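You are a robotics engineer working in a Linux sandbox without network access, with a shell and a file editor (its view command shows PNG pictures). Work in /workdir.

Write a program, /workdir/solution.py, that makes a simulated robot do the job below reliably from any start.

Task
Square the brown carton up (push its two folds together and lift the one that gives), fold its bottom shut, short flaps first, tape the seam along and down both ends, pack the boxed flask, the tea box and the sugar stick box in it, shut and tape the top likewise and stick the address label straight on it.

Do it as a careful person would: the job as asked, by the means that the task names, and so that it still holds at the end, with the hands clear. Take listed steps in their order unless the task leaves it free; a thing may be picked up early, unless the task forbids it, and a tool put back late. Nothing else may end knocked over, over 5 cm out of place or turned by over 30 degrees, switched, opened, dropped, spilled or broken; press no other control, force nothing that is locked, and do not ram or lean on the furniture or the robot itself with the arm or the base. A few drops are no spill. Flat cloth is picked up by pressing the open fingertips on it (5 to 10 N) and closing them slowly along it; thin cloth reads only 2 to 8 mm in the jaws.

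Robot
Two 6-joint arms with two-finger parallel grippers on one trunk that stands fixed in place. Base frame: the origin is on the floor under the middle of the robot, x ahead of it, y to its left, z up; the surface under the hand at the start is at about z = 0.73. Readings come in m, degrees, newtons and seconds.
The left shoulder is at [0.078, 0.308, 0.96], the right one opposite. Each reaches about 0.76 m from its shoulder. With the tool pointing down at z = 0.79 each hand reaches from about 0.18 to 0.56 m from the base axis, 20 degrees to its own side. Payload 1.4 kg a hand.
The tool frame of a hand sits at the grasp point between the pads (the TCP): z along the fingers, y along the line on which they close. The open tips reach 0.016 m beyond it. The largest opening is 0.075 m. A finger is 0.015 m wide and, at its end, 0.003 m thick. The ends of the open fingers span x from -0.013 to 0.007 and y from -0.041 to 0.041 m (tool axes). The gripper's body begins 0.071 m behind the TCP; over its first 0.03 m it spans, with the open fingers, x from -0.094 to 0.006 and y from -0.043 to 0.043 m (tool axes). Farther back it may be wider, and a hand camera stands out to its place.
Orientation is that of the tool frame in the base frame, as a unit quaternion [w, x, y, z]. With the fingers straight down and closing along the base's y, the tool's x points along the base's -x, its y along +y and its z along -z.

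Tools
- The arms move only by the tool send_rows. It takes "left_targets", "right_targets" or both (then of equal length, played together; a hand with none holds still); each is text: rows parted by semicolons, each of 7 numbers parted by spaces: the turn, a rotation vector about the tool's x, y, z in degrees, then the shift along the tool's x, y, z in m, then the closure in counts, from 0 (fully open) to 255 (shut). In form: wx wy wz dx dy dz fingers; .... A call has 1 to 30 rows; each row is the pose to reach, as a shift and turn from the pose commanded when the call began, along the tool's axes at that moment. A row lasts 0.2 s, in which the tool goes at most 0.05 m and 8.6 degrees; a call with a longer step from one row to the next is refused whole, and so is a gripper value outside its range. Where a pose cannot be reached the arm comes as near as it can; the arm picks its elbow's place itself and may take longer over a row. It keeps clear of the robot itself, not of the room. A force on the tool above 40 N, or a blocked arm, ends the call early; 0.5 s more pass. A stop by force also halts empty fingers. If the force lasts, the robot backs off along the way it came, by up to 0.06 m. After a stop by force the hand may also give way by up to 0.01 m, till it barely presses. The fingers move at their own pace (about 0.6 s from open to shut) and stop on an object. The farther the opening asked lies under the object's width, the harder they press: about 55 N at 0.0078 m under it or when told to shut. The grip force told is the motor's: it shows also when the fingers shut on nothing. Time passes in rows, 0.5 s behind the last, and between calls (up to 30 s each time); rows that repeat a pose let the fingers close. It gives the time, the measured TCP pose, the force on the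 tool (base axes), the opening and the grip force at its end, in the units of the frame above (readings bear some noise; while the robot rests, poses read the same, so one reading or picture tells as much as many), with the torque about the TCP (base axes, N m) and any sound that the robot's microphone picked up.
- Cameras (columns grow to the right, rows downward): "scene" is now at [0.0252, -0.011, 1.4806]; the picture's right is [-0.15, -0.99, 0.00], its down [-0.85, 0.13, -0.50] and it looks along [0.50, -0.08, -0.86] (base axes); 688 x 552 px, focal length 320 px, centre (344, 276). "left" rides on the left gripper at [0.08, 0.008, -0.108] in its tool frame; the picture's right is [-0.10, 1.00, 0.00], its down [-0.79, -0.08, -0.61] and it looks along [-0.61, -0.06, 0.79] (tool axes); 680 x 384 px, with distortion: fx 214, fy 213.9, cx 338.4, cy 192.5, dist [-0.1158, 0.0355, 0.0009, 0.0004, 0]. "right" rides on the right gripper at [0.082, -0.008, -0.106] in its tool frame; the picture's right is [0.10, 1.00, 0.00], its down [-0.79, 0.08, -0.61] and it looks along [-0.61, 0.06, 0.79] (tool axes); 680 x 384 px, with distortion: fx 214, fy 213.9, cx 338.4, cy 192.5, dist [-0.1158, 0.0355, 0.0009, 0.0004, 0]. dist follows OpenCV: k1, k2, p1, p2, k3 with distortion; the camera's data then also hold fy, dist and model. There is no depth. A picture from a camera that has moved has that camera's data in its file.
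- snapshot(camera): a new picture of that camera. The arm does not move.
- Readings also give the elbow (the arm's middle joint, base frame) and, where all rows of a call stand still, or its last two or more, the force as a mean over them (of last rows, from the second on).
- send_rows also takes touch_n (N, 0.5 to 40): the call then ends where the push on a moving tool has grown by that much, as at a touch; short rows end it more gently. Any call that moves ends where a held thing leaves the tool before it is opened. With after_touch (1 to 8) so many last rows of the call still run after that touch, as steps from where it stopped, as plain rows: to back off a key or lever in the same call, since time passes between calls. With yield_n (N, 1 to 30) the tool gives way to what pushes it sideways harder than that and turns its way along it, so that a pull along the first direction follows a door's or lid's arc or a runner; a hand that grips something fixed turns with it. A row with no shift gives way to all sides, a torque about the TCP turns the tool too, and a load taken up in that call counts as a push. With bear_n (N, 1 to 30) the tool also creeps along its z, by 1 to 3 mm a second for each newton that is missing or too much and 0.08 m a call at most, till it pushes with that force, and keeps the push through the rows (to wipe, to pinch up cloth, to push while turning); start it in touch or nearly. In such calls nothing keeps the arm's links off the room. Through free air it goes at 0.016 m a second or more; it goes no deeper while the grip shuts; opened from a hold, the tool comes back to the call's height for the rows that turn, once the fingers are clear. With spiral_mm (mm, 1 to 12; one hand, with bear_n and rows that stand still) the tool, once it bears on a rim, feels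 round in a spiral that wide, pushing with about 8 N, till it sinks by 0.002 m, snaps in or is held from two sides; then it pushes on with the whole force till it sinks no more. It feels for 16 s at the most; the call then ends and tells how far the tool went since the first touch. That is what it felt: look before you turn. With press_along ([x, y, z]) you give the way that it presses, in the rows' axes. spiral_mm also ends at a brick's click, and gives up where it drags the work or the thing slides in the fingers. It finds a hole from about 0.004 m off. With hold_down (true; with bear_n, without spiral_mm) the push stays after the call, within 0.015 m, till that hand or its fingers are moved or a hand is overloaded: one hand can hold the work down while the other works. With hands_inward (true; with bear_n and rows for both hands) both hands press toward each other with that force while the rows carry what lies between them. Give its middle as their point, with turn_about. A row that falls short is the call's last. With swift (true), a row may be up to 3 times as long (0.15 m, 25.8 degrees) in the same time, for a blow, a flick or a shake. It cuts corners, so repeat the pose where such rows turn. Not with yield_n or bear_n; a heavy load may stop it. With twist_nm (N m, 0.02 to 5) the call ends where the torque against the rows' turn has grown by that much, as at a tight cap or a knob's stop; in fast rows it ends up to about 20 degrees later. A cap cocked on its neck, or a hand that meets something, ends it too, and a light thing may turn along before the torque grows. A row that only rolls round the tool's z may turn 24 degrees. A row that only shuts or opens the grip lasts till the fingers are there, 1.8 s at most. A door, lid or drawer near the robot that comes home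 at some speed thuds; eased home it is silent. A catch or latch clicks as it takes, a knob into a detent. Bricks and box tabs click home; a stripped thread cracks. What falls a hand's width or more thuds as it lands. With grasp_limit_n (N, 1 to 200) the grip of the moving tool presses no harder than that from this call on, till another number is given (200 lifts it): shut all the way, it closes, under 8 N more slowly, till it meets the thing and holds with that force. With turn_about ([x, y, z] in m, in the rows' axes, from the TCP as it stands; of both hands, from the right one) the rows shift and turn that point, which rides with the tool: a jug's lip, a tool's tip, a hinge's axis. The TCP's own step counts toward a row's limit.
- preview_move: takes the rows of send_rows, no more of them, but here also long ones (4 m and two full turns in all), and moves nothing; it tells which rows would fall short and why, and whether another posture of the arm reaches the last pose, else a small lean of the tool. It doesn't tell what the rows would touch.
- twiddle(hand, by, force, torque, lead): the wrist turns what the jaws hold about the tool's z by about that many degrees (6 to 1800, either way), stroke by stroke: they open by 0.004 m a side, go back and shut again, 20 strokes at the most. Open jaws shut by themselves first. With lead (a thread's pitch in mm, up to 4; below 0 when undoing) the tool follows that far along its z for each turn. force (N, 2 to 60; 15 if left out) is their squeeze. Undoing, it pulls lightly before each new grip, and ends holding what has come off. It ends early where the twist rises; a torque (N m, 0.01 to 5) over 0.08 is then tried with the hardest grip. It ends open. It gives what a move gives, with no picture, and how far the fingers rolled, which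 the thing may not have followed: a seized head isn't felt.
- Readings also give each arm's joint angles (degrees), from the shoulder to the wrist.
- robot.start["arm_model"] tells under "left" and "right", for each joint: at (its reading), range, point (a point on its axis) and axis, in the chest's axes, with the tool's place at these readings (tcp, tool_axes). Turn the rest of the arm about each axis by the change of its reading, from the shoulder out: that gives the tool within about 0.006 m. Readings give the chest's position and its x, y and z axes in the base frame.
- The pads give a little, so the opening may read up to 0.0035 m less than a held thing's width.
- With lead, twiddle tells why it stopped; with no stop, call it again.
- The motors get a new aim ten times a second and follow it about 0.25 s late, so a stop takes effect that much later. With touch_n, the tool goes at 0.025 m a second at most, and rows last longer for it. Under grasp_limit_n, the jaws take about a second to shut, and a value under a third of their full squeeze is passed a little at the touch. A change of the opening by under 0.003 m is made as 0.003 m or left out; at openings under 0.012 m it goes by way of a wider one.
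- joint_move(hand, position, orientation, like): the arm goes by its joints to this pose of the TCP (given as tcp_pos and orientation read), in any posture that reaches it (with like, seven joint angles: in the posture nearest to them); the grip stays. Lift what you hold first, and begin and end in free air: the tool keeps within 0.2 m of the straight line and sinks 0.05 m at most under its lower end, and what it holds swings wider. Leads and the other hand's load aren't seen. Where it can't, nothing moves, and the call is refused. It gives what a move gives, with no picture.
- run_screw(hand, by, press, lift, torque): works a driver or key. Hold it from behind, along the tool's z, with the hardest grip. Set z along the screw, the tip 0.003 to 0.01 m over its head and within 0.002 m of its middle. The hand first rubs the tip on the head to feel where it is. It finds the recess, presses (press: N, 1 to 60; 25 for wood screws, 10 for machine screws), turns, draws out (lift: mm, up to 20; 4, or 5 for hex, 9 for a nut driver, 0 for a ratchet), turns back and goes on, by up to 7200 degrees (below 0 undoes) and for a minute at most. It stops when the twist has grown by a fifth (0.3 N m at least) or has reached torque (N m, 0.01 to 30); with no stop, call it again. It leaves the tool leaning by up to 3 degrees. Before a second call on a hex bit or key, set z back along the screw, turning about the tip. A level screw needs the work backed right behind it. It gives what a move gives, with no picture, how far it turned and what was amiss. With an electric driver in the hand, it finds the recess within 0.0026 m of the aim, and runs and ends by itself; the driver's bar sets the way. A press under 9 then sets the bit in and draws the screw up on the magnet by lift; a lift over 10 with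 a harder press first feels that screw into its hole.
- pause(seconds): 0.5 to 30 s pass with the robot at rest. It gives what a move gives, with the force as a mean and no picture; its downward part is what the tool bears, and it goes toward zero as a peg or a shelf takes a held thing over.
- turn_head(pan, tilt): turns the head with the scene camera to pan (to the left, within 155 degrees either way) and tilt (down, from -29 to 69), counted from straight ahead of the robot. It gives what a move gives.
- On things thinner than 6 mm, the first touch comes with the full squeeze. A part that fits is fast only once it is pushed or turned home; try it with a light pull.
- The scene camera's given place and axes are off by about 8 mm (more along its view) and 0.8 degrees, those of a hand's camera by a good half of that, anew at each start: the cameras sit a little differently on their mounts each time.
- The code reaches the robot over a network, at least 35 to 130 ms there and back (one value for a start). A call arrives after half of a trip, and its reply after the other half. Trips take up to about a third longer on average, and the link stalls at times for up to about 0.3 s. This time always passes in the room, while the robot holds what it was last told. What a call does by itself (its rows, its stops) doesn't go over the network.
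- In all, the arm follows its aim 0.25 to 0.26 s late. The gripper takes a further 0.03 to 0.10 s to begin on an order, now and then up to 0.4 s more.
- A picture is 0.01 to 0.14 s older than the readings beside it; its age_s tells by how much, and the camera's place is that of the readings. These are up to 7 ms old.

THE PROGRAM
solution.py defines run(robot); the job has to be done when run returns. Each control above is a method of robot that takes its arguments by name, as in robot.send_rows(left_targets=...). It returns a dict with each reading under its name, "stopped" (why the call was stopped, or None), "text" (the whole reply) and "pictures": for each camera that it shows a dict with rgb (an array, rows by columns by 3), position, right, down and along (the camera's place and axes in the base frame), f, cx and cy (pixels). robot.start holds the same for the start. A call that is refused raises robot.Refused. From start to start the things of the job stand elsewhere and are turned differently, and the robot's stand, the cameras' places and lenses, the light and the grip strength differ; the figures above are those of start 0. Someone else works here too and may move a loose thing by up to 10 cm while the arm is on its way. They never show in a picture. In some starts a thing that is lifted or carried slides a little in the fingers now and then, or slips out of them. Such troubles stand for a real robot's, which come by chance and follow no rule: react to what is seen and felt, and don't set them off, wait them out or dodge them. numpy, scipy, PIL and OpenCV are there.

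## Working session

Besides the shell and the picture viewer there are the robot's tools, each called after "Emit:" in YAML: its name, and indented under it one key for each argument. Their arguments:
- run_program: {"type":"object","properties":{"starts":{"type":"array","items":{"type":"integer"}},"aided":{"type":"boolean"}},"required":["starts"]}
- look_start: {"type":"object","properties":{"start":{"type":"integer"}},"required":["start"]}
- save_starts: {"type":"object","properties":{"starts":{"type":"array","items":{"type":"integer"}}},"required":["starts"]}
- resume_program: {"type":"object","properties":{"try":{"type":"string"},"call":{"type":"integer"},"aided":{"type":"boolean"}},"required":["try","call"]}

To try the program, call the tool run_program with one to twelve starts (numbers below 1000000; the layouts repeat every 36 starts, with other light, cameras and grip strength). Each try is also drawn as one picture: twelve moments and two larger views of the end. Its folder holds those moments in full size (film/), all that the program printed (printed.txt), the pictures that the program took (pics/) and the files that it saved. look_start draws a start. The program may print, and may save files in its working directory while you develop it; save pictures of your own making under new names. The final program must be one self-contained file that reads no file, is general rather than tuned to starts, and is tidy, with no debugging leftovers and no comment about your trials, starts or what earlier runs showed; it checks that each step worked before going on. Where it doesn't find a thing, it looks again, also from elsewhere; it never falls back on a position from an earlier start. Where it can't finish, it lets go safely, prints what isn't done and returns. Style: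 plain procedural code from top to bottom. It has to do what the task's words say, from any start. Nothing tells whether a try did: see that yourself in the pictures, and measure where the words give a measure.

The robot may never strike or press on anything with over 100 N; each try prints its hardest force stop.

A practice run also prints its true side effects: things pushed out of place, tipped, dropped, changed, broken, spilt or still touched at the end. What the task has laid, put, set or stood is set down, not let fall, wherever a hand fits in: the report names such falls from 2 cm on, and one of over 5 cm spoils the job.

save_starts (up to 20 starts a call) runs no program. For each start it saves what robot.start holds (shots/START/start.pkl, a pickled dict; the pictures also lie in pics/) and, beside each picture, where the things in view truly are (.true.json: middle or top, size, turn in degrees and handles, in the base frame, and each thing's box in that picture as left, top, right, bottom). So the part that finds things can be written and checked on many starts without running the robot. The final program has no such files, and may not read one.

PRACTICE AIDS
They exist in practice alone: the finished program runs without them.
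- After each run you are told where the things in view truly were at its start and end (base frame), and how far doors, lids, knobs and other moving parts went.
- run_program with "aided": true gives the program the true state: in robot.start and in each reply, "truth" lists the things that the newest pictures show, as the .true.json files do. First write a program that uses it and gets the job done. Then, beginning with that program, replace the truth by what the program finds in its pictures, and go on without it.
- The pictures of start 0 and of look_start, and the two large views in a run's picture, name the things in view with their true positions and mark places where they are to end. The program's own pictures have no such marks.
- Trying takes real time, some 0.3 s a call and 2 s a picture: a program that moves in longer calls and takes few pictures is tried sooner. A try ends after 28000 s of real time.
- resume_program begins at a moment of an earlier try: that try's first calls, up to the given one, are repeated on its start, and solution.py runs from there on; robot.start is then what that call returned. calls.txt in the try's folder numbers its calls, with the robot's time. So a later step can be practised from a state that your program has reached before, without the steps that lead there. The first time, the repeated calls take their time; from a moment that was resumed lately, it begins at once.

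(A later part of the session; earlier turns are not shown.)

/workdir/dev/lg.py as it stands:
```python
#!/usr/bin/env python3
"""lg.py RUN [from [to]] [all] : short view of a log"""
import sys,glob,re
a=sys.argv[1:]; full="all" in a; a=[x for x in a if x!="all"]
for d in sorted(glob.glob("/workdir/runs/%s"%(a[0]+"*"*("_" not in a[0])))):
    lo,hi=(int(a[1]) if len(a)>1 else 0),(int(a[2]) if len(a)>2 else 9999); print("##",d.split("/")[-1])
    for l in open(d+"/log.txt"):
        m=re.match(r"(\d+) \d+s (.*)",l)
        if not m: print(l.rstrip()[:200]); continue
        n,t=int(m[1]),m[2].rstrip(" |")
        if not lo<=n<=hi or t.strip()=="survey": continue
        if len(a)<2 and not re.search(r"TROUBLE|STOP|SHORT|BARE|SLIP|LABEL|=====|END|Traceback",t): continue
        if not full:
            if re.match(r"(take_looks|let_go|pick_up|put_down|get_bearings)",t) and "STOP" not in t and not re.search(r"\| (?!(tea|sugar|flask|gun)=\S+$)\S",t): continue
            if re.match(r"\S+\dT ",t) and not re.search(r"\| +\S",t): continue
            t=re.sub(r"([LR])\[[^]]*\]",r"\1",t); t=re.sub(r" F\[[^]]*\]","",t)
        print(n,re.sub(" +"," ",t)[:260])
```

```bash
cd /workdir; python3 dev/lg.py 116_start38; python3 dev/lg.py 116_start11; cat src/6_pack.py
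```

```text
## 116_start38
0 ===== 0 find the things real 0s
30 ===== 1 square the carton real 45s
104 ===== 2 stand it bottom up real 193s
118 ===== 3 shut and tape the bottom real 224s
241  SLIP [-2,0,4] -0.2 err[-1,-15,-17] tilt 89.8 err[1,-12,-19] tilt 90.0 true 90
294  BARE 50
296  BARE 36
297 TROUBLE shut_and_tape:1955 the tape has a gap
299 ===== 3 shut and tape the bottom real 684s
303  BARE 52
305  BARE 36
329  SLIP [-2,0,4] -0.9 err[0,-15,-18] tilt 89.5 err[2,-12,-19] tilt 90.4 true 90
383  BARE 2
385  BARE 36
386 TROUBLE shut_and_tape:1955 the tape has a gap
388 ===== 3 shut and tape the bottom real 910s
392  BARE 0
394  BARE 34
418  SLIP [-2,0,3] -1.1 err[0,-15,-16] tilt 89.8 err[2,-11,-18] tilt 91.0 true 91
470  BARE 2
472  BARE 36
473 TROUBLE shut_and_tape:1955 the tape has a gap
475 ===== 3 shut and tape the bottom real 1112s
479  BARE 2
481  BARE 36
545  SLIP [-3,0,-1] -0.4 err[1,-14,-16] tilt 89.8 err[1,-14,-19] tilt 90.3 true 90
600  BARE 0
602  BARE 34
603 TROUBLE shut_and_tape:1955 the tape has a gap
605 ===== 3 shut and tape the bottom real 1386s
609  BARE 0
611  BARE 34
625 TROUBLE confirm_carton:870 the carton was moved
628 END real 1414s
## 116_start11
0 ===== 0 find the things real 0s
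30 ===== 1 square the carton real 42s
103 ===== 2 stand it bottom up real 200s
115 ===== 3 shut and tape the bottom real 231s
188  SLIP [2,0,-4] -0.8 err[3,0,-4] tilt 89.4 err[1,-3,-3] tilt 90.3 true 90
238  BARE 0
240  BARE 0
241 ===== 4 lay it on its end real 561s
258 ===== 5 stand it upright real 601s
270 ===== 6 pack the flask real 632s
290 ===== 7 pack the tea real 676s
301 pack:2019T |L e[0,0,0] r0 o31.0 | tea=[504,224,787,-8,90] STOP stopped in row 5 (left hand): the held thing left the tool; the commanded pose is now the measured one
306 ===== 7 pack the tea real 700s
316 TROUBLE pick_up:1050 the fingers don't get down beside the tea
320 ===== 7 pack the tea real 725s
330 TROUBLE pick_up:1050 the fingers don't get down beside the tea
334 ===== 7 pack the tea real 752s
343 pick_up:1046 |L e[0,0,0] r0 o74.9 | tea=[504,223,787,-171,90] STOP stopped in row 3 (left hand): the force on the tool passed its limit at 40 N (the readings are from after the stop); the commanded pose is now the measured one
348 ===== 7 pack the tea real 777s
358 TROUBLE pick_up:1050 the fingers don't get down beside the tea
361 END real 800s
# ---------------------------------------------------------------- packing

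# The boxes lie side by side along the seam. For each: where it is grasped, its middle along the carton, where across it
# the box comes down, pushes to make room and ends, and the tilt that keeps the hand off the wall.
LANES = {"flask": (0.015, 0.02, (0.035, 0.054, 0.051), 22), "tea": (0.035, 0.003, (-0.015, 0.007, 0.003), 14),
         "sugar": (0.01, 0.05, (-0.056, -0.037, -0.054), -18)}


def packing_grasp(name):
    return box_grasp(name, 55, LANES[name][0])


def packing_yaw(name, things):
    """How well the left hand can take a box for packing, and the box's yaw counted from the end that suits."""
    centre, yaw, _ = things[name]
    others = [thing for other, thing in things.items() if other != name]
    return max((grasp_ease("left", packing_grasp(name), (centre, turned), others), turned) for turned in (wrap(yaw), wrap(yaw + 180)))


def in_carton(grasp, size, place, along, across, rise, tilt, width=0.0, borne=1.0):
    """A box whose middle is over this place in the carton, and its lowest edge `rise` over the floor."""
    axes = turn(Z, place[1] - 90) @ turn(X, tilt)
    low = size[1] / 2 * sin(abs(tilt)) + size[2] / 2 * cos(tilt)
    middle = on_table(*place[0][:2]) + turn(Z, place[1]) @ [across, -along, 0.0075 + low + rise]
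    return holding(grasp, middle - axes[:, 2] * size[2] / 2, axes, width, borne)


def packing_ease(place, things):
    ways = []
    for name, (ahead, along, (_, _, across), tilt) in LANES.items():
        size = BOXES[name][0]
        grasp = (name, np.array([ahead, 0, size[2]]), tool(0, 55))
        ways += [in_carton(grasp, size, place, along, 0, 0.21, 0), in_carton(grasp, size, place, along, across, 0, tilt)]
    return ease("left", ways, things)


def pack(name):
    prepare(name)
    if name in DONE:
        return
    for _ in range(2):
        if packing_ease(THINGS["carton"], obstacles("carton")) < 0 and apart(THINGS["carton"], PLAN["pack"]) > 0.03:
            tow(PLAN["pack"])
    grasp, (_, along, (first, pushed, last), tilt) = packing_grasp(name), LANES[name]
    pick_up("left", grasp, packing_yaw(name, THINGS)[1])
    place, size = find_carton(), ARMS["left"]["source"][2]

    def at(*stage):
        return in_carton(grasp, size, place, along, *stage)

    travel("left", at(0, 0.225, 0))
    confirm_carton()
    move("left", at(0, 0.2, 0), speed=0.06)
    trim("left")
    try:
        move("left", at(0, 0.13, 0), at(first / 2, 0.09, tilt / 2), speed=0.08)
        for nearer in (0, 0.012, 0.024):
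            move("left", at(first - nearer, 0.06, tilt), at(first - nearer, 0.01, tilt), speed=0.06)
            if lag("left")[2] < 0.018:
                break
        move("left", at(pushed - nearer, 0.01, tilt), at(last - nearer, 0.006, tilt), speed=0.05)
        last -= nearer
        move("left", at(last, -0.004, tilt, 0, 0), speed=0.04)
        check(lag("left")[2] < 0.032, "the %s doesn't get down into the carton" % name)
        width = opening("left") + 0.007
        ARMS["left"]["held"] = []
        move("left", *[at(last, 0, tilt, width, 0)] * 3, at(last - 0.04 * sin(tilt), 0.04, tilt, width, 0), speed=0.05)
    finally:
        width = 0.0 if ARMS["left"]["held"] else 0.04
        if width:
            DONE.add(name)
        move("left", at(0, 0.1, 0, width, 0), at(0, 0.22, 0, width, 0), speed=0.12)
    rest("left")
```

```bash
cd /workdir && python3 dev/lg.py 116_start11 290 318 all | cut -c1-220; python3 dev/lg.py 116_start38 225 296 all | cut -c1-200; grep -n "calib" runs/116_start38/log.txt; ls runs/116_start38/dbg | grep jpg | sed -n 1,200p | tr '\n' ' ' | cut -c1-1500
```

```text
## 116_start11
290 pack:2041T |L[200,561,1020] e[0,1,0] r1 F[2,2,2] o74.9
290 ===== 7 pack the tea real 676s
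291  carton prepare:2266 upright 0.87 [402,-60] 37 sh-2 err [3,-1] 1
292  plan 2.5s
293 pick_up:1036T |L[447,262,829] e[0,1,1] r0 F[3,-1,0] o74.9
294  find [tea 0.83 [412,253] 9 err [-1,1] -1]
295 pick_up:1044 |L[446,260,810] e[0,1,2] r0 F[-3,1,2] o74.9
296 pick_up:1046 |L[448,261,768] e[2,1,0] r0 F[-2,1,2] o74.9
297 pick_up:1051 |L[447,260,767] e[1,0,-1] r0 F[0,1,0] o51.2
298 pick_up:1057 |L[445,259,839] e[-1,0,-4] r1 F[1,1,-2] o51.2 | tea=[412,252,821,-170,0]
299  find
299  find
300  carton pack:2014 upright 0.87 [402,-59] 37 sh-2 err [3,0] 1
301 pack:2019T |L[508,156,942] e[0,0,0] r0 F[0,0,0] o31.0 | tea=[504,224,787,-8,90] STOP stopped in row 5 (left hand): the held thing left the tool; the commanded pose is now the measured one
303 let_go:1099 |L[465,164,1001] e[-1,1,-4] r0 F[0,0,-1] o45.9
305 stand_back:2316T |L[200,560,1016] e[0,0,-4] r1 F[1,0,0] o74.9
306  carton recognise_carton:903 upright 0.87 [402,-60] 37 sh-2 err [3,-1] 1 upright:0.87
306 ===== 7 pack the tea real 700s
307  carton prepare:2266 upright 0.87 [402,-60] 37 sh-1 err [3,-1] 1
308  survey [tea 0.61 [532,243] 18 err [28,19] 26]
308  plan 2.6s
309 pick_up:1036T |L[532,243,832] e[-1,0,4] r0 F[-2,-1,0] o74.9
310  find [tea 0.00 ]
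311 pick_up:1040T |L[202,561,1021] e[2,1,1] r0 F[2,5,2] o74.9
312  survey [tea 0.60 [530,243] 19 err [26,19] 27]
313 pick_up:1043T |L[532,244,831] e[0,1,3] r0 F[4,1,1] o74.9
314 pick_up:1044 |L[534,243,810] e[1,0,2] r0 F[0,1,0] o74.9
315 pick_up:1046 |L[536,243,784] e[3,0,16] r1 F[2,1,7] o74.9 | tea=[504,224,787,-171,90]
316 pick_up:1049 |L[536,243,783] e[4,0,15] r1 F[-2,1,9] o74.9 | tea=[504,224,787,-161,90]
316 TROUBLE pick_up:1050 the fingers don't get down beside the tea
318 let_go:1099 |L[528,244,858] e[-1,3,-5] r1 F[10,-1,1] o74.9 | tea=[504,223,787,5,90]
## 116_start38
225 hold_shut:1707 |L[345,-30,959] e[2,0,-2] r1 F[2,-1,-3] o13.6 |R e[0,3,-4] r1 F[1,1,7] o0.0 | in=[470,-80,911,-35,0] fb=64 lw=89
226 hold_shut:1708 |R[497,-91,928] e[0,4,4] r1 F[-2,1,14] o0.0 | kb=90 ft=1
227  carton hold_shut:1709 bottom up 0.81 [465,-96] 58 sh-4 err [-4,-14] 3
228 hold_shut:1710 |L[383,-46,959] e[1,-1,12] r1 F[3,-2,4] o43.7 |R e[0,4,4] r1 F[-1,1,14] o0.0 | fb=68
229 hold_shut:1711 |L[385,-44,931] e[2,1,-8] r1 F[-2,1,17] o43.7 |R[513,-100,931] e[7,5,8] r2 F[4,1,3] o0.0 | fb=90
230 hold_shut:1714 |L e[2,1,-8] r1 F[-1,1,17] o43.7 |R[505,-106,979] e[-1,0,-4] r0 F[-2,1,-2] o0.0
231 hold_shut:1715T |L e[2,1,-8] r1 F[0,0,16] o43.7 |R[201,-563,1021] e[1,-3,1] r1 F[1,0,1] o74.9
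232  carton hold_shut:1717 bottom up 0.77 [457,-91] 57 sh-9 C=[419,-152,866,-35,90]
233 pick_up:1036T |L e[2,1,-8] r1 F[-1,1,17] o43.7 |R[441,-502,818] e[-2,0,2] r0 F[4,-4,0] o74.9
234  find [gun 0.66 [442,-460] 67 err [-17,-8] 2]
235 pick_up:1044 |L e[2,1,-8] r1 F[0,0,17] o43.7 |R[443,-503,800] e[0,0,4] r1 F[1,0,0] o74.9
236 pick_up:1046 |L e[2,1,-8] r1 F[-1,0,16] o43.7 |R[442,-501,754] e[-1,1,-2] r0 F[-1,2,0] o74.9
237 pick_up:1051 |L e[2,1,-8] r1 F[-1,2,17] o43.7 |R[444,-501,754] e[1,1,-2] r0 F[0,2,1] o22.0 | gun=[457,-453,759,70,0]
238 pick_up:1057 |L e[2,1,-8] r1 F[-1,1,16] o43.7 |R[443,-501,822] e[0,1,-9] r1 F[0,1,-5] o22.0 | gun=[454,-451,825,70,1]
239  find [sugar 0.00 ]
239  find
239  find
240 start_strip:1823T |L e[2,1,-8] r1 F[-1,0,16] o43.7 |R[630,-201,1070] e[2,-1,-5] r1 F[5,0,-2] o22.0 | gun=[644,-198,1035,135,90]
241  SLIP [-2,0,4] -0.2 err[-1,-15,-17] tilt 89.8 err[1,-12,-19] tilt 90.0 true 90
242 start_strip:1825 |L e[2,1,-8] r1 F[-1,1,18] o43.7 |R[614,-197,1048] e[0,-2,-8] r1 F[3,0,-2] o22.0 | gun=[628,-197,1013,156,90]
243 meet_wall:1804 |L e[2,1,-8] r1 F[-1,1,16] o43.7 |R[602,-189,1061] e[5,-4,5] r2 F[5,-2,-3] o22.0 ro[-147,1,-56] | gun=[618,-190,1026,-5,91]
244 meet_wall:1806 |L e[2,1,-8] r1 F[-2,1,18] o43.7 |R[600,-187,1062] e[3,-2,5] r1 F[-1,-2,-4] o21.7 ro[-144,1,-56] | rip
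245 meet_wall:1806 |L e[1,1,-8] r1 F[-2,1,18] o43.7 |R[599,-187,1062] e[3,-1,6] r1 F[0,-2,-5] o21.7 ro[-142,0,-55] | gun=[617,-190,1029,-11,91]
246 meet_wall:1806 |L e[1,2,-8] r1 F[-2,0,18] o43.7 |R[598,-186,1063] e[2,-1,7] r1 F[10,-4,-3] o22.0 ro[-141,1,-54] | gun=[616,-190,1029,-7,91]
247 meet_wall:1811 |L e[-6,8,-7] r3 F[-4,2,20] o43.7 |R[592,-183,1097] e[-3,3,4] r1 F[2,-2,-6] o22.0 ro[-132,-1,-20] | C=[412,-147,871,-35,89] gun=[608,-186,1062,-7,90] rip
248 mount_edge:1841 |L e[1,1,-8] r1 F[-1,1,16] o43.7 |R[551,-149,1108] e[-29,25,-5] r12 F[4,1,-2] o22.0 ro[-58,-2,-4] | C=[418,-153,866,-35,90] gun=[560,-146,1071,157,89] rip
249 mount_edge:1846 |L e[1,1,-8] r1 F[-2,2,16] o43.7 |R[502,-127,1110] e[-11,2,-21] r6 F[-4,-1,-4] o22.0 ro[-36,-15,-8] | gun=[514,-132,1075,-72,87] snap
250 run_strip:1855 |L e[1,1,-8] r1 F[-2,1,16] o43.7 |R[512,-127,1110] e[-10,-3,-21] r5 F[1,-1,-1] o22.0 ro[-47,-10,-8] | gun=[524,-131,1075,-72,87]
251 run_strip:1855 |L e[1,1,-8] r1 F[-1,1,16] o43.7 |R[522,-125,1110] e[-9,-2,-21] r5 F[-2,-2,-4] o21.7 ro[-54,-3,-8] | gun=[534,-129,1075,-70,87] rip
252 run_strip:1855 |L e[1,1,-8] r1 F[-1,1,16] o43.7 |R[526,-127,1110] e[-10,0,-21] r5 F[-2,1,-2] o21.7 ro[-57,-2,-8]
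253 run_strip:1855 |L e[1,1,-8] r1 F[-1,2,16] o43.7 |R[532,-129,1109] e[-9,1,-22] r5 F[-2,0,-4] o21.7 ro[-64,-1,-9] | gun=[543,-131,1075,-72,87] rip
254 run_strip:1855 |L e[1,1,-8] r1 F[-2,1,16] o43.7 |R[537,-131,1109] e[-9,2,-22] r5 F[-6,0,-4] o21.7 ro[-69,1,-9] | gun=[548,-133,1075,-70,87]
255 run_strip:1855 |L e[1,1,-8] r1 F[-2,2,16] o43.7 |R[542,-135,1109] e[-9,2,-22] r5 F[-4,1,-6] o21.7 ro[-75,1,-9] | gun=[554,-136,1075,-72,87]
256 run_strip:1855 |L e[1,1,-8] r1 F[-2,1,17] o43.7 |R[546,-139,1109] e[-9,2,-22] r5 F[-3,0,-3] o21.7 ro[-80,0,-9] | gun=[558,-140,1075,-74,87]
257 run_strip:1855 |L e[1,1,-8] r1 F[-1,3,17] o43.7 |R[551,-141,1109] e[-10,3,-23] r6 F[-3,0,-3] o21.7 ro[-85,0,-9] | gun=[563,-142,1075,-76,87]
258 run_strip:1855 |L e[1,1,-8] r1 F[-1,2,17] o43.7 |R[556,-145,1109] e[-10,2,-22] r6 F[-3,0,-4] o21.7 ro[-91,0,-9] | gun=[567,-146,1075,-75,87]
259 run_strip:1855 |L e[1,1,-8] r1 F[-1,2,15] o43.7 |R[561,-147,1108] e[-10,3,-23] r6 F[-5,1,-3] o21.7 ro[-96,0,-9] | gun=[572,-148,1075,-74,87]
260 run_strip:1855 |L e[1,1,-8] r1 F[-2,2,16] o43.7 |R[568,-151,1108] e[-8,3,-23] r6 F[-2,0,-3] o21.7 ro[-104,1,-10] | gun=[579,-151,1075,-75,87]
261 run_strip:1855 |L e[1,1,-8] r1 F[-2,3,15] o43.7 |R[572,-155,1108] e[-9,3,-23] r6 F[-7,0,-5] o21.7 ro[-109,0,-10] | gun=[583,-155,1075,-76,87]
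262 run_strip:1855 |L e[1,1,-8] r1 F[-1,2,16] o43.7 |R[576,-158,1108] e[-9,3,-23] r6 F[-2,1,-3] o21.7 ro[-115,0,-10] | gun=[588,-158,1075,-76,87]
263 run_strip:1857 |L e[1,1,-8] r1 F[-2,1,16] o43.7 |R[556,-137,1103] e[-32,25,9] r11 F[2,0,-1] o21.7 ro[-58,14,-10] | gun=[566,-135,1067,143,91] snap,rip,rip
264 mount_edge:1841 |L e[1,1,-8] r1 F[-2,2,17] o43.7 |R[550,-141,1107] e[-33,28,-7] r13 F[-2,1,-6] o21.7 ro[-48,3,-4] | gun=[558,-137,1069,157,89]
265 mount_edge:1846 |L e[1,1,-8] r1 F[0,1,16] o43.7 |R[495,-120,1110] e[-11,2,-21] r6 F[2,0,0] o21.7 ro[-27,-14,-8] | gun=[508,-125,1075,-73,87]
266 run_strip:1859 |L e[1,1,-8] r1 F[-2,2,16] o43.7 |R[510,-119,1109] e[-15,5,-22] r7 F[-2,-1,-3] o21.7 ro[-34,-6,-8] | gun=[521,-121,1074,-92,87]
267 run_strip:1860 |L e[1,1,-8] r1 F[-1,2,16] o43.7 |R[487,-102,1110] e[-11,0,-21] r6 F[3,0,2] o21.7 ro[-10,-3,-8] | gun=[499,-108,1075,-73,87] rip
268 run_strip:1862 |L[448,93,990] e[0,-1,0] r0 F[1,-1,1] o0.0 |R e[-11,1,-21] r6 F[2,0,2] o21.7
269 run_strip:1865 |R[411,-49,1113] e[-11,2,-15] r4 F[2,0,2] o21.7 ro[37,3,-5] | gun=[431,-61,1081,-38,88] rip
270 run_strip:1865 |R[361,-17,1106] e[-8,2,-10] r4 F[1,2,1] o21.7 ro[54,6,-2] | gun=[387,-32,1079,-35,88] rip
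271 run_strip:1865 |R[296,21,1092] e[-8,1,-8] r3 F[0,1,0] o21.7 ro[97,4,0] | gun=[326,4,1071,-32,89] rip
272 steady:1751 |L[495,-23,957] e[1,3,5] r0 F[7,-3,2] o0.0 |R e[-8,2,-8] r3 F[0,0,1] o21.7
273 steady:1752 |L[492,-22,932] e[-2,5,-4] r1 F[-4,1,1] o0.0 |R e[-8,2,-8] r3 F[1,0,1] o21.7
274 steady:1755 |L[493,-23,927] e[-1,4,-5] r2 F[1,0,11] o0.0 |R e[-8,2,-8] r3 F[0,0,1] o21.7
275 end_strip:1878 |L e[-1,3,-5] r2 F[-2,0,10] o0.0 |R[271,34,1066] e[-13,4,-26] r6 F[0,2,-4] o21.7 ro[119,-3,-23] | gun=[301,17,1044,-33,86]
276 end_strip:1879 |L e[-1,3,-5] r2 F[-2,0,11] o0.0 |R[262,38,1044] e[11,-15,2] r6 F[-2,2,-2] o21.7 ro[106,-9,-28] | C=[426,-164,866,-32,90] gun=[292,20,1028,-36,89]
277 end_strip:1883 |L e[-1,3,-5] r2 F[0,1,11] o0.0 |R[264,40,1046] e[9,-17,-3] r6 F[-3,0,-5] o21.7 ro[106,-7,-26]
278 end_strip:1883 |L e[-1,3,-5] r2 F[-1,0,11] o0.0 |R[265,42,1050] e[10,-16,-4] r6 F[-2,2,-6] o21.7 ro[106,-6,-21] | gun=[294,24,1034,-36,88]
279 end_strip:1883 |L e[-1,3,-5] r2 F[-1,0,12] o0.0 |R[266,43,1057] e[10,-15,-4] r6 F[-3,-1,-6] o21.7 ro[106,-4,-15] | gun=[295,25,1040,-36,88]
280 end_strip:1887 |L e[-1,3,-5] r2 F[-1,1,11] o0.0 |R[265,43,1009] e[10,-15,-2] r6 F[-3,1,-2] o21.7 ro[106,-6,-63] | gun=[296,26,992,-36,88]
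281 end_strip:1888 |L e[-1,3,-5] r2 F[-1,0,12] o0.0 |R[313,17,1045] e[6,-7,5] r4 F[-4,1,-6] o21.7 ro[113,12,-63] | gun=[337,5,1015,-32,90] snap
282 end_strip:1889 |L e[-1,3,-5] r2 F[-1,0,10] o0.0 |R[280,31,1083] e[-3,0,2] r1 F[-1,0,-5] o21.7 ro[160,7,-28] | gun=[305,15,1051,-31,90]
283 end_strip:1890 |L e[-1,3,-5] r2 F[-2,-1,11] o0.0 |R[304,8,1164] e[-4,-1,6] r1 F[-1,0,-5] o21.7 ro[161,4,46] | gun=[321,-5,1127,-28,91]
284 run_strip:1870 |L[449,92,990] e[1,-2,-1] r1 F[1,0,0] o0.0 |R e[-4,-1,5] r1 F[-1,0,-5] o21.7
285 put_down:1067T |R[436,-517,836] e[2,-1,1] r1 F[3,-4,-4] o21.7 | gun=[450,-466,839,66,1]
286  find [sugar 0.76 [586,239] -20 err [-13,-20] -1]
286  find
286  find
287 put_down:1071 |R[433,-516,776] e[0,1,1] r0 F[-1,0,-3] o21.7 | in=[472,-88,911,-32,0] gun=[450,-466,779,65,1]
288 put_down:1075 |R[430,-516,755] e[-3,1,-1] r1 F[-4,4,0] o21.7 | gun=[448,-466,759,65,0]
289 put_down:1079 |R[429,-515,756] e[-4,2,-4] r1 F[0,0,0] o46.9
290 put_down:1080 |R[430,-515,826] e[-4,1,-4] r1 F[1,0,-1] o46.9
291 shut_and_tape:1954T |L[203,560,1019] e[3,0,-1] r0 F[2,3,2] o74.9
292 shut_and_tape:1954T |R[204,-560,1018] e[4,0,-2] r0 F[1,-2,2] o74.9
293  carton missing_tape:1910 bottom up 0.73 [450,-97] 58 sh-0 err [-22,-9] 0
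294  BARE 50
295 missing_tape:1912T |R[622,-203,960] e[1,-1,3] r0 F[-7,1,0] o74.9
296  BARE 36
12:18 30s   calib left [0.7,1.7,-0.7,-2.1,-1.1,-2.3] [-14,-6,5] [-6,1,2,0,0,0]
20:30 49s   calib right [-1.0,1.4,0.9,-0.7,0.2,2.4] [-5,-4,10] [1,-2,3,-7,2,-1]
004_scene_calibrate_scene.jpg 005_scene_get_bearings.jpg 006_scene_get_bearings.jpg 008_left_take_looks.jpg 010_left_take_looks.jpg 012_left_take_looks.jpg 014_left_take_looks.jpg 016_left_take_looks.jpg 018_scene_get_bearings.jpg 020_right_take_looks.jpg 022_right_take_looks.jpg 024_right_take_looks.jpg 026_right_take_looks.jpg 028_right_take_looks.jpg 030_scene_get_bearings.jpg 031_scene_prepare.jpg 033_left_pick_up.jpg 038_scene_pick_up.jpg 040_scene_put_down.jpg 046_left_pick_up.jpg 051_scene_pick_up.jpg 053_scene_put_down.jpg 059_left_pick_up.jpg 064_scene_pick_up.jpg 066_scene_put_down.jpg 072_scene_prepare.jpg 074_scene_confirm_carton.jpg 080_scene_slide_flat.jpg 082_scene_confirm_carton.jpg 088_scene_slide_flat.jpg 091_scene_confirm_carton.jpg 104_scene_recognise_carton.jpg 105_scene_prepare.jpg 106_scene_prepare.jpg 107_scene_prepare.jpg 108_scene_stand_up.jpg 109_scene_stand_up.jpg 111_scene_confirm_carton.jpg 118_scene_recognise_carton.jpg 119_scene_prepare.jpg 120_scene_prepare.jpg 121_scene_ready_gun.jpg 123_right_pick_up.jpg 128_scene_pick_up.jpg 130_scene_put_down.jpg 136_scene_shift_gun.jpg 145_scene_shift_gun.jpg 147_right_pick_up.jpg 152_scene_pick_up.jpg 155_scene_put_down.jpg 161_scene_shift_gun.jpg 170_scene_shift_gun.jpg 172_right_pick_up.jpg 177_scene_pick_up.jpg 180_scene_put_down.jpg 186_scene_shift_gun.jpg 187_scene_fold_short_flaps.jpg 190_scene_confirm_carton.jpg 199_scene_fold_long_flaps.jpg 202_scene_confirm_carton.jpg 214_scene_fold_long_flaps.j
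```

```bash
cd /workdir && head -32 runs/116_start38/log.txt | cut -c1-260 | grep -v "take_looks"; sed -n 1,212p src/2_vision.py
```

```text
0 0s ===== 0 find the things real 0s
1 2s get_bearings:969T |L[199,559,1018] e[-1,-1,-2] r1 F[-1,-3,-2] o74.9 |  
2 5s get_bearings:969T |R[198,-559,1019] e[-2,1,-1] r1 F[1,0,1] o74.9 |  
5 5s   survey  [flask 0.73 [390,82] 90 err [-9,-17] 0] [tea 0.73 [503,150] 32 err [-15,-21] -1] [sugar 0.77 [535,-41] 1 err [-13,-13] 1] [flat 0.84 [526,-310] 0] [gun 0.78 [584,-643] 11] [feeder 0.63 [663,43] 0] [leaflet 0.75 [927,-312] 1] 
18 30s   survey  
18 30s   calib left [0.7,1.7,-0.7,-2.1,-1.1,-2.3] [-14,-6,5] [-6,1,2,0,0,0]
30 49s   survey  
30 49s   calib right [-1.0,1.4,0.9,-0.7,0.2,2.4] [-5,-4,10] [1,-2,3,-7,2,-1]
30 49s ===== 1 square the carton real 45s
31 49s   survey  
31 49s   plan gun back=[584,-643]11(0.8) gun=[440,-460]65(0.8) shut upright=[455,-150]5(0.8) tape upright=[480,-150]60(0.8) shut bottom up=[435,-130]5(0.7) tape bottom up=[480,-90]60(0.8) pack=[420,-40]35(0.8) lift=[500,-90]60(0.8) on end=[390,-110]0(0.8) squa
32 60s pick_up:1036T |L[535,-42,824] e[0,-1,3] r1 F[-4,3,-1] o74.9 |  
33 60s   find  [sugar 0.83 [539,-47] 0 err [-9,-19] 0]
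34 61s pick_up:1044 |L[536,-44,803] e[-1,0,2] r1 F[-5,5,0] o74.9 |  
35 62s pick_up:1046 |L[540,-47,765] e[2,-2,4] r1 F[1,-1,0] o74.9 |  
36 65s pick_up:1051 |L[539,-45,761] e[1,0,0] r0 F[-1,0,1] o44.4 |  
37 68s pick_up:1057 |L[537,-43,865] e[0,2,-6] r1 F[-9,7,-2] o44.4 | sugar=[545,-25,852,1,1]  
38 68s   find 
38 68s   find  [tea 0.84 [512,158] 34 err [-6,-13] 1]
38 68s   find 
# ---------------------------------------------------------------- pictures

# Colours are logarithms of red/green and blue/green, counted from the table's.
NEUTRAL = (0.18, -0.13)
BROWN = (0.38, -0.43)
ORANGE = (0.6, -0.83)
PLATE = block((0.039, 0, 0.87), (0.238, 0.856, 0))
FINGERS = [np.array(part) / 1000 for part in (
    [[5.6, -38.3, 16], [4.2, -41.2, 16], [-6.1, -37.5, 13.6], [-39.5, -37.5, -32.6], [7, -43.9, -12.8]],
    [[-39.5, -37.5, -32.6], [7, -43.9, -12.8], [7, -64.1, -61.7]],
    [[5, 37.7, 16], [4.8, 40.1, 16], [-7.4, 37.5, 14.9], [-39.7, 37.5, -36], [7, 43.9, -13.2]],
    [[-39.7, 37.5, -36], [7, 43.9, -13.2], [7, 59.4, -50.5], [7, 59.5, -70]])]


def project(view, points):
    d = (points - view["position"]) @ view["axes"]
    return view["middle"] + view["f"] * d[..., :2] / np.maximum(d[..., 2:], 0.02)


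def on_level(view, pixels, z):
    rays = np.c_[(pixels - view["middle"]) / view["f"], np.ones(len(pixels))] @ view["axes"].T
    return view["position"] + rays * (z - view["position"][2]) / rays[:, 2:]


def corrected(view, error):
    """The view of a camera that is shifted and turned on its mount."""
    return dict(view, position=view["position"] + view["axes"] @ error[:3], axes=view["axes"] @ Rotation.from_rotvec(error[3:]).as_matrix())


def carried(view, old, new):
    """The view of a camera that rides along from one pose of the tool to another."""
    R = new[1] @ old[1].T
    return dict(view, position=new[0] + R @ (view["position"] - old[0]), axes=R @ view["axes"])


def develop(picture, camera):
    """A picture without distortion and its colours, where the robot's readings place it."""
    rgb = np.asarray(picture["rgb"])
    if picture.get("dist") is not None:
        lens = np.array([[picture["f"], 0, picture["cx"]], [0, picture["fy"], picture["cy"]], [0, 0, 1]])
        rgb = cv2.undistort(rgb, lens, np.array(picture["dist"], float))
    light = np.log(cv2.GaussianBlur(rgb.astype(np.float32), (0, 0), 0.7) + 1)
    colour = np.dstack([light[..., 0] - light[..., 1], light[..., 2] - light[..., 1], light[..., 1]])
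    if camera not in STATE["table colour"]:
        bright = colour[colour[..., 2] > np.percentile(colour[..., 2], 30)]
        blueness = bright[:, 1] - bright[:, 0]
        STATE["table colour"][camera] = np.median(bright[blueness > np.percentile(blueness, 95) - 0.08], axis=0)
    return {"rgb": rgb, "colour": colour - STATE["table colour"][camera], "f": picture["f"], "position": np.array(picture["position"]),
            "axes": np.column_stack([picture[k] for k in ("right", "down", "along")]),
            "middle": np.array([picture["cx"], picture["cy"]]) - 0.5, "print": 7 if camera == "scene" else 31}


def look(camera="scene"):
    """A new picture, from where the camera truly is, with the parts marked that the robot hides."""
    picture = STATE["robot"].snapshot(camera=camera)["pictures"][camera]
    view = corrected(develop(picture, camera), STATE["mount"][camera])
    if camera in HANDS:
        view = carried(view, read_pose(camera), pose(camera))
    arms = np.zeros(view["rgb"].shape[:2], np.uint8)
    for hand in HANDS:
        middles, radii = present_body(hand)
        middles, radii = np.vstack([middles, np.linspace(root(hand), middles[0], 6)]), np.r_[radii, np.full(6, 0.06)]
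        for pixel, depth, radius in zip(project(view, middles), (middles - view["position"]) @ view["axes"][:, 2], radii):
            if depth > 0.05:
                cv2.circle(arms, (int(pixel[0]), int(pixel[1])), int(view["f"] * (radius + 0.02) / depth), 1, -1)
    grey = (distance(view, NEUTRAL) < 0.13) | (view["colour"][..., 2] < -1.6)
    solid = cv2.morphologyEx((grey * arms).astype(np.uint8), cv2.MORPH_OPEN, np.ones((4, 4)))
    if camera == "scene":
        solid |= outline(view, [PLATE])
    return dict(view, hidden=cv2.dilate(solid, np.ones((5, 5))) > 0)


def distance(view, colour):
    return np.hypot(view["colour"][..., 0] - colour[0], view["colour"][..., 1] - colour[1])


def tinted(view, colour):
    """Evidence for a colour: +1 on it, -1 on the table and on grey, NaN on other colours and behind the arms."""
    length = np.hypot(*colour)
    along = view["colour"][..., :2] @ colour / length
    aside = view["colour"][..., :2] @ (colour[1], -colour[0]) / length
    other = (np.abs(aside) > 0.16 + 0.1 * length) & (distance(view, NEUTRAL) > 0.13)
    evidence = np.where(distance(view, NEUTRAL) < 0.06, -1, np.clip(2 * along / length - 1, -1, 1))
    return np.where(other | view["hidden"], np.nan, evidence).astype(np.float32)


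def without_print(evidence, width):
    """Evidence for a convex thing with the print and the glare on it left out; these may cut it by this width."""
    patches = cv2.morphologyEx(cv2.morphologyEx((evidence > 0).astype(np.uint8), cv2.MORPH_OPEN, np.ones((3, 3))), cv2.MORPH_CLOSE, np.ones((width, width)))
    for contour in cv2.findContours(patches, cv2.RETR_EXTERNAL, cv2.CHAIN_APPROX_SIMPLE)[0]:
        hull = cv2.convexHull(contour)
        if cv2.contourArea(hull) < 1.7 * cv2.contourArea(contour):
            cv2.fillConvexPoly(patches, hull, 1)
    return np.where((cv2.erode(patches, np.ones((5, 5))) > 0) & ~(evidence > 0.5), 0.5, evidence)


def in_front(view, points):
    return ((points - view["position"]) @ view["axes"][:, 2]).min() > 0.03


def outline(view, parts):
    mask = np.zeros(view["rgb"].shape[:2], np.uint8)
    for part in parts:
        if in_front(view, part):
            cv2.fillConvexPoly(mask, cv2.convexHull(np.round(16 * project(view, part)).astype(np.int32)), 1, shift=4)
    return mask


def edge_points(view, parts, evidence, reach):
    """Where the evidence steps down near the outline of the parts: the two corners of each edge, the place between
    them, the outward direction and the pixel."""
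    uv, first, spots = project(view, np.concatenate(parts)), 0, [np.zeros((0, 3))]
    for part in parts:
        hull = first + cv2.convexHull(uv[first:first + len(part)].astype(np.float32), returnPoints=False)[:, 0]
        first += len(part)
        for i, j in zip(hull, np.roll(hull, -1)) if in_front(view, part) else ():
            count = min(int(np.linalg.norm(uv[j] - uv[i]) / 2.5), 60)
            spots.append(np.c_[np.full(count, i), np.full(count, j), (np.arange(count) + 0.5) / max(count, 1)])
    i, j, part = np.concatenate(spots).T
    i, j, part = i.astype(int), j.astype(int), part[:, None]
    along = (uv[j] - uv[i]) / np.linalg.norm(uv[j] - uv[i], axis=1)[:, None]
    out = along[:, ::-1] * [1, -1]
    at = uv[i] + part * (uv[j] - uv[i])
    outer = map_coordinates(outline(view, parts), (at + 1.8 * out).T[::-1], order=0, cval=1) == 0
    i, j, part, along, out, at = (a[outer] for a in (i, j, part, along, out, at))
    offsets = np.arange(-reach - 2, reach + 2.1, 0.25)
    across = at[:, None] + offsets[:, None] * out[:, None]
    line = np.mean([map_coordinates(evidence, (across + k * along[:, None]).T[::-1], order=1, cval=np.nan).T for k in (-1, 0, 1)], axis=0)
    step = np.nan_to_num(sum(line[:, 8 - k:len(offsets) - 8 - k] - line[:, 8 + k:len(offsets) - 8 + k] for k in (2, 4, 6, 8)) / 8)
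    best = (step * (1 - 0.3 * (offsets[8:-8] / reach) ** 2)).argmax(1)
    keep = (step.max(1) > 0.3) & (best > 0) & (best < step.shape[1] - 1)
    return [a[keep] for a in (i, j, part, out, at + offsets[8 + best][:, None] * out)]


def fit(scenes, guess, spread, reaches=(10, 6, 3, 2)):
    """Moves a model till its outline lies on the steps of the evidence. scenes(x) gives, for each picture, the view,
    the model's convex parts and the evidence. Returns x and how many points of the outline agree with it."""
    x, spread = np.array(guess, float), np.array(spread, float)
    for reach in reaches:
        found = [edge_points(*scene, reach) for scene in scenes(x)]

        def misfit(x):
            gaps = []
            for (view, parts, _), (i, j, part, out, at) in zip(scenes(x), found):
                uv = project(view, np.concatenate(parts))
                gaps.append(((uv[i] + part * (uv[j] - uv[i]) - at) * out).sum(1))
            return np.concatenate(gaps)

        gaps, step = misfit(x), np.zeros(len(x))
        slopes = np.column_stack([(misfit(x + 0.01 * change) - gaps) / 0.01 for change in np.diag(spread)])
        for scale in (1, 0.5, 0.25, 0.25, 0.25):
            weights = 1 / (1 + ((gaps + slopes @ step) / (scale * reach)) ** 2) / max(reach, 3) ** 2
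            step = -np.linalg.solve(slopes.T * weights @ slopes + np.eye(len(x)), slopes.T * weights @ gaps + (x - guess) / spread)
        x = x + step * spread
    return x, int((np.abs(gaps + slopes @ step) < 1).sum())


def climb(view, model, evidence, guess, spread):
    """Shifts a model till it covers as much of the evidence as it can. Returns what it covers and its parameters."""
    evidence, reluctance = np.nan_to_num(evidence), 3 + 0.001 * outline(view, model(guess)).sum()

    def cover(x):
        mask = outline(view, model(x))
        left, top, width, height = cv2.boundingRect(mask)
        window = np.s_[top:top + height, left:left + width]
        return (evidence[window] * mask[window]).sum() - reluctance * (((x - guess) / spread) ** 2).sum()

    x = np.array(guess, float)
    best = cover(x)
    for scale in (1, 0.5, 0.25, 0.12):
        for _ in range(8):
            before = best
            for change in np.vstack([np.diag(spread), -np.diag(spread)]) * scale:
                score = cover(x + change)
                if score > best:
                    best, x = score, x + change
            if best == before:
                break
    return best, x


def locate(view, model, evidence, guesses, spread):
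    """The parameters of a model that suit a picture best, and how well they do: 1 for a whole and sharp match."""
    spread = np.array(spread, float)
    x = max((climb(view, model, evidence, np.array(guess, float), spread) for guess in guesses), key=lambda found: found[0])[1]
    x = fit(lambda x: [(view, model(x), evidence)], x, spread)[0]
    mask = outline(view, model(x))
    width = int(np.sqrt(mask.sum()) / 8) * 2 + 5
    band = np.ones((width, width))
    inside, around = evidence[mask > cv2.erode(mask, band)], evidence[cv2.dilate(mask, band) > mask]
    if min(np.isfinite(inside).sum() - 0.2 * len(inside), np.isfinite(around).sum() - 0.15 * len(around)) <= 0:
        return x, 0.0
    return x, (np.nanmean(inside) - np.nanmean(around)) / 2


def share(pixels, region):
    """Which part of a region the pixels take up."""
    return pixels[region > 0].sum() / (np.count_nonzero(region) + 1)


def blobs(view, evidence, z, count=2):
    """Where the largest patches of evidence lie over the table, taken to be at the height z."""
    mask = cv2.morphologyEx((np.nan_to_num(evidence) > 0).astype(np.uint8), cv2.MORPH_CLOSE, np.ones((5, 5)))
    _, _, stats, middles = cv2.connectedComponentsWithStats(cv2.morphologyEx(mask, cv2.MORPH_OPEN, np.ones((3, 3))))
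    spots = on_level(view, middles[1:], z)[np.argsort(-stats[1:, cv2.CC_STAT_AREA]), :2]
    near, left = STATE["edges"]
    return spots[(spots[:, 0] > near - 0.05) & (spots[:, 0] < 1.05) & (spots[:, 1] < left + 0.05) & (spots[:, 1] > -0.9)][:count]


# ---------------------------------------------------------------- the things

BOXES = {"flask": ((0.17, 0.054, 0.054), (-0.13, 0.07)), "tea": ((0.115, 0.052, 0.042), (-0.27, -0.46)), "sugar": ((0.11, 0.045, 0.035), (0.63, 0.07))}
```

View /workdir/runs/116_start38/dbg/004_scene_calibrate_scene.jpg

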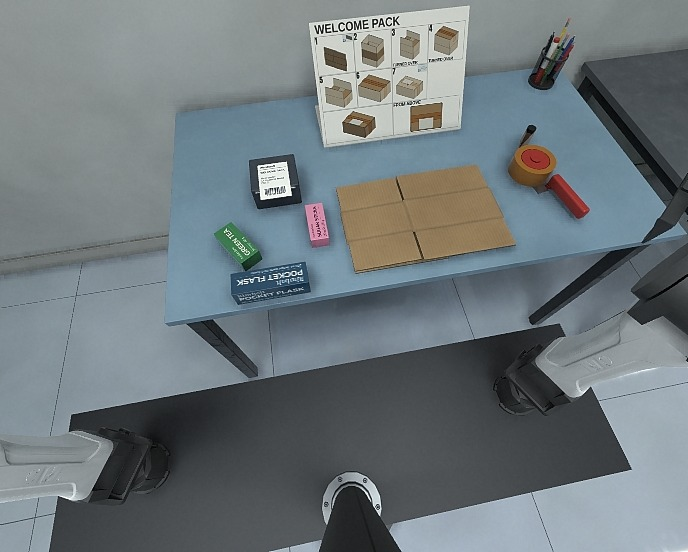

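```bash
cd /workdir && sed -n '/^def calibrate_scene/,$p' src/2_vision.py; cat dev/S.py; grep -h "survey  \[flask" runs/11[56]*/log.txt | grep "^5 " | sed 's/\[flat.*//' | cut -c1-200
```

```text
def calibrate_scene():
    """Finds how the scene camera sits on its mount from the outline of the robot's own base plate."""
    STATE["robot"].turn_head(pan=-10, tilt=62)
    view = look()
    dark = -2 * np.exp(2 * view["colour"][..., 2])
    error, agree = fit(lambda x: [(corrected(view, x), [PLATE], dark)], np.zeros(6), (0.01, 0.01, 0.02, 0.02, 0.02, 0.02), (14, 7, 4, 2, 2))
    check(agree > 60, "the base plate isn't seen")
    STATE["mount"]["scene"] = STATE["mount"]["scene"] + error
    find_edges(corrected(view, error))


def take_looks(hand):
    """Pictures of the things from several postures, each with the pose at which it was taken."""
    looks = []
    for p, angles in LOOKS[hand]:
        travel(hand, way(p, tool(*angles), WIDE))
        looks.append((look(hand), joints(hand), pose(hand)))
    rest(hand)
    return looks


def calibrate_arm(hand, looks, home):
    """Finds the hand camera's place from the fingers in its pictures, then the offsets of the joints from the things in them.
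    The readings' position is about true in the posture `home`."""
    view, _, (p, R) = looks[0]
    light = np.log(cv2.GaussianBlur(np.max([v["rgb"].mean(2) for v, _, _ in looks], axis=0), (0, 0), 0.7) + 1)
    dark = 1 - (np.clip(light - np.median(light[300:330, 300:380]), 0.15, 0.75) - 0.15) / 0.3
    fingers = [p + (part * [1, SIDE[hand], 1]) @ R.T for part in FINGERS]
    mount = fit(lambda x: [(corrected(view, np.r_[x, 0, 0, 0]), fingers, dark)], np.zeros(3), np.full(3, 0.005), (24, 16, 10, 5, 3, 2))[0]
    marks = []
    for view, q, at in looks:
        for name in (*BOXES, "flat"):
            parts, evidence = shape(name, view)[:2]
            marks.append((posed(parts, *THINGS[name][0][:2], THINGS[name][1]), evidence))

    def shift(x):
        return forward(hand, home)[0][4] - forward(hand, home + x[:6])[0][4] + x[6:9]

    def scenes(x):
        views = []
        for view, q, at in looks:
            points, axes = forward(hand, q + x[:6])
            views += [carried(corrected(view, np.r_[mount, x[9:]]), at, (points[4] + shift(x), axes))] * 4
        return [(view, *mark) for view, mark in zip(views, marks)]

    x, agree = fit(scenes, np.zeros(12), (0.7, 0.7, 0.7, 2.5, 2.5, 2.5) + (0.002,) * 3 + (0.005,) * 3, (24, 16, 10, 6, 3, 2))
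    check(agree > 300, "the %s hand's pictures don't match the scene" % hand)
    STATE["mount"][hand] = np.r_[mount, x[9:]]
    ARMS[hand].update(offset=x[:6], shift=shift(x))
    ARMS[hand]["way"] = way(*pose(hand), WIDE)


def get_bearings():
    rest(*HANDS)
    STATE["table colour"].clear()
    calibrate_scene()
    THINGS.clear()
    names = (*BOXES, "flat", "gun", "feeder", "leaflet")
    survey(*names)
    STATE["drawings"] = drawings(look())
    STATE.setdefault("gun place", THINGS["gun"])
    for hand in HANDS:
        if not ARMS[hand]["offset"].any():
            before, looks = dict(THINGS), take_looks(hand)
            survey(*names)
            check(all(apart(before[name], THINGS[name]) < 0.015 for name in (*BOXES, "flat")), "something was moved")
            calibrate_arm(hand, looks, ARMS[hand]["home"])
    DONE.add("bearings")


"""offline access to the source"""
import types, glob, pickle, json, cv2, numpy as np
from cam import load
from V import sheet, draw
def source(): return "".join(open(f).read() for f in sorted(glob.glob("/workdir/src/[0-9]_*.py")))
def mod():
    N = types.ModuleType("N"); exec(compile(source(), "src", "exec"), N.__dict__); return N
class Still:
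    """a robot that shows given pictures"""
    def __init__(s, last, files): s.start = last; s.files = files
    def snapshot(s, camera): return dict(s.start, pictures={camera: load(s.files[camera])})
    def turn_head(s, **k): pass
def replay(N, file):
    camera, picture, state, truth = pickle.load(open(file, "rb")); st, arms, things, plan, *done = pickle.loads(state); N.DONE.clear(); N.DONE.update(*done)
    picture = dict(picture, rgb=cv2.imdecode(picture["rgb"], 1))
    class R:
        def snapshot(s, camera): return {"pictures": {camera: picture}}
    for d, new in ((N.STATE, st), (N.ARMS, arms), (N.THINGS, things), (N.PLAN, plan)): d.clear(); d.update(new)
    N.STATE["robot"] = R(); return camera, truth
5 7s   survey  [flask 0.78 [257,120] 86 err [-1,1] 0] [tea 0.72 [412,254] 11 err [-1,2] 1] [sugar 0.78 [382,103] -5 err [1,1] -1] 
5 5s   survey  [flask 0.77 [265,58] 96 err [-1,0] -0] [tea 0.82 [403,119] 27 err [0,0] -0] [sugar 0.79 [397,-6] 46 err [2,-1] -0] 
5 6s   survey  [flask 0.84 [325,152] 90 err [0,2] -0] [tea 0.84 [495,230] 23 err [1,3] -0] [sugar 0.78 [433,91] -14 err [2,2] 0] 
5 5s   survey  [flask 0.79 [385,27] 86 err [0,2] 1] [tea 0.75 [492,89] 40 err [0,1] -1] [sugar 0.81 [511,-46] 60 err [2,2] -1] 
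5 6s   survey  [flask 0.81 [422,150] 89 err [0,2] 1] [tea 0.77 [525,309] 108 err [0,4] -0] [sugar 0.76 [532,122] -13 err [4,3] 0] 
5 7s   survey  [flask 0.80 [376,196] 90 err [-2,1] -0] [tea 0.70 [501,301] -7 err [-3,1] 0] [sugar 0.78 [496,123] -0 err [-2,1] -0] 
5 5s   survey  [flask 0.78 [329,39] 94 err [0,0] -0] [tea 0.75 [447,153] 112 err [1,1] -0] [sugar 0.80 [447,-57] 19 err [2,-1] 1] 
5 5s   survey  [flask 0.77 [377,159] 92 err [1,1] -0] [tea 0.70 [469,102] 79 err [2,1] 1] [sugar 0.79 [457,-36] -2 err [2,0] 0] 
5 5s   survey  [flask 0.82 [322,114] 91 err [-2,2] -0] [tea 0.76 [398,267] 9 err [-2,3] 1] [sugar 0.79 [472,143] 59 err [-1,2] 0] 
5 5s   survey  [flask 0.73 [349,123] 89 err [0,2] 0] [tea 0.72 [560,189] 89 err [1,3] -0] [sugar 0.74 [507,15] -12 err [3,2] 0] 
5 7s   survey  [flask 0.78 [258,120] 86 err [0,1] 0] [tea 0.71 [412,254] 11 err [-1,2] 1] [sugar 0.77 [382,103] -4 err [1,1] -0] 
5 5s   survey  [flask 0.78 [385,27] 86 err [0,2] 1] [tea 0.73 [493,89] 39 err [1,1] -2] [sugar 0.81 [511,-46] 60 err [2,2] -1] 
5 5s   survey  [flask 0.73 [390,82] 90 err [-9,-17] 0] [tea 0.73 [503,150] 32 err [-15,-21] -1] [sugar 0.77 [535,-41] 1 err [-13,-13] 1] 
5 7s   survey  [flask 0.58 [373,238] 98 err [-2,2] 0] [tea 0.69 [508,206] 96 err [-2,1] -0] [sugar 0.80 [418,51] 25 err [0,0] 1] 
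5 7s   survey  [flask 0.80 [376,196] 90 err [-2,1] -0] [tea 0.70 [501,301] -7 err [-3,1] 0] [sugar 0.78 [496,123] 0 err [-2,1] 0] 
5 7s   survey  [flask 0.77 [262,84] 102 err [-1,2] 0] [tea 0.78 [393,46] -11 err [1,3] 1] [sugar 0.80 [544,-94] 30 err [3,0] -0] 
5 7s   survey  [flask 0.75 [310,176] 89 err [1,0] -1] [tea 0.74 [412,234] 95 err [2,2] -0] [sugar 0.76 [572,97] 4 err [4,0] -1] 
5 4s   survey  [flask 0.79 [357,32] 85 err [-1,1] -1] [tea 0.74 [485,111] 155 err [1,1] 1] [sugar 0.80 [524,-70] 8 err [1,-1] 0] 
5 7s   survey  [flask 0.83 [384,125] 93 err [-1,1] -0] [tea 0.76 [514,172] 89 err [-1,2] 0] [sugar 0.81 [509,28] 25 err [1,0] 0] 
5 7s   survey  [flask 0.78 [326,122] 106 err [-2,0] 1] [tea 0.70 [443,217] 129 err [-2,0] -0] [sugar 0.78 [458,64] -9 err [3,1] 0] 
5 5s   survey  [flask 0.80 [384,36] 102 err [0,-1] -0] [tea 0.75 [497,-18] 80 err [1,-1] 0] [sugar 0.76 [386,-105] -2 err [0,-2] 1] 
5 5s   survey  [flask 0.73 [329,92] 94 err [-1,0] 0] [tea 0.82 [499,160] 19 err [1,1] 0] [sugar 0.74 [429,8] 86 err [0,-1] 0] 
```

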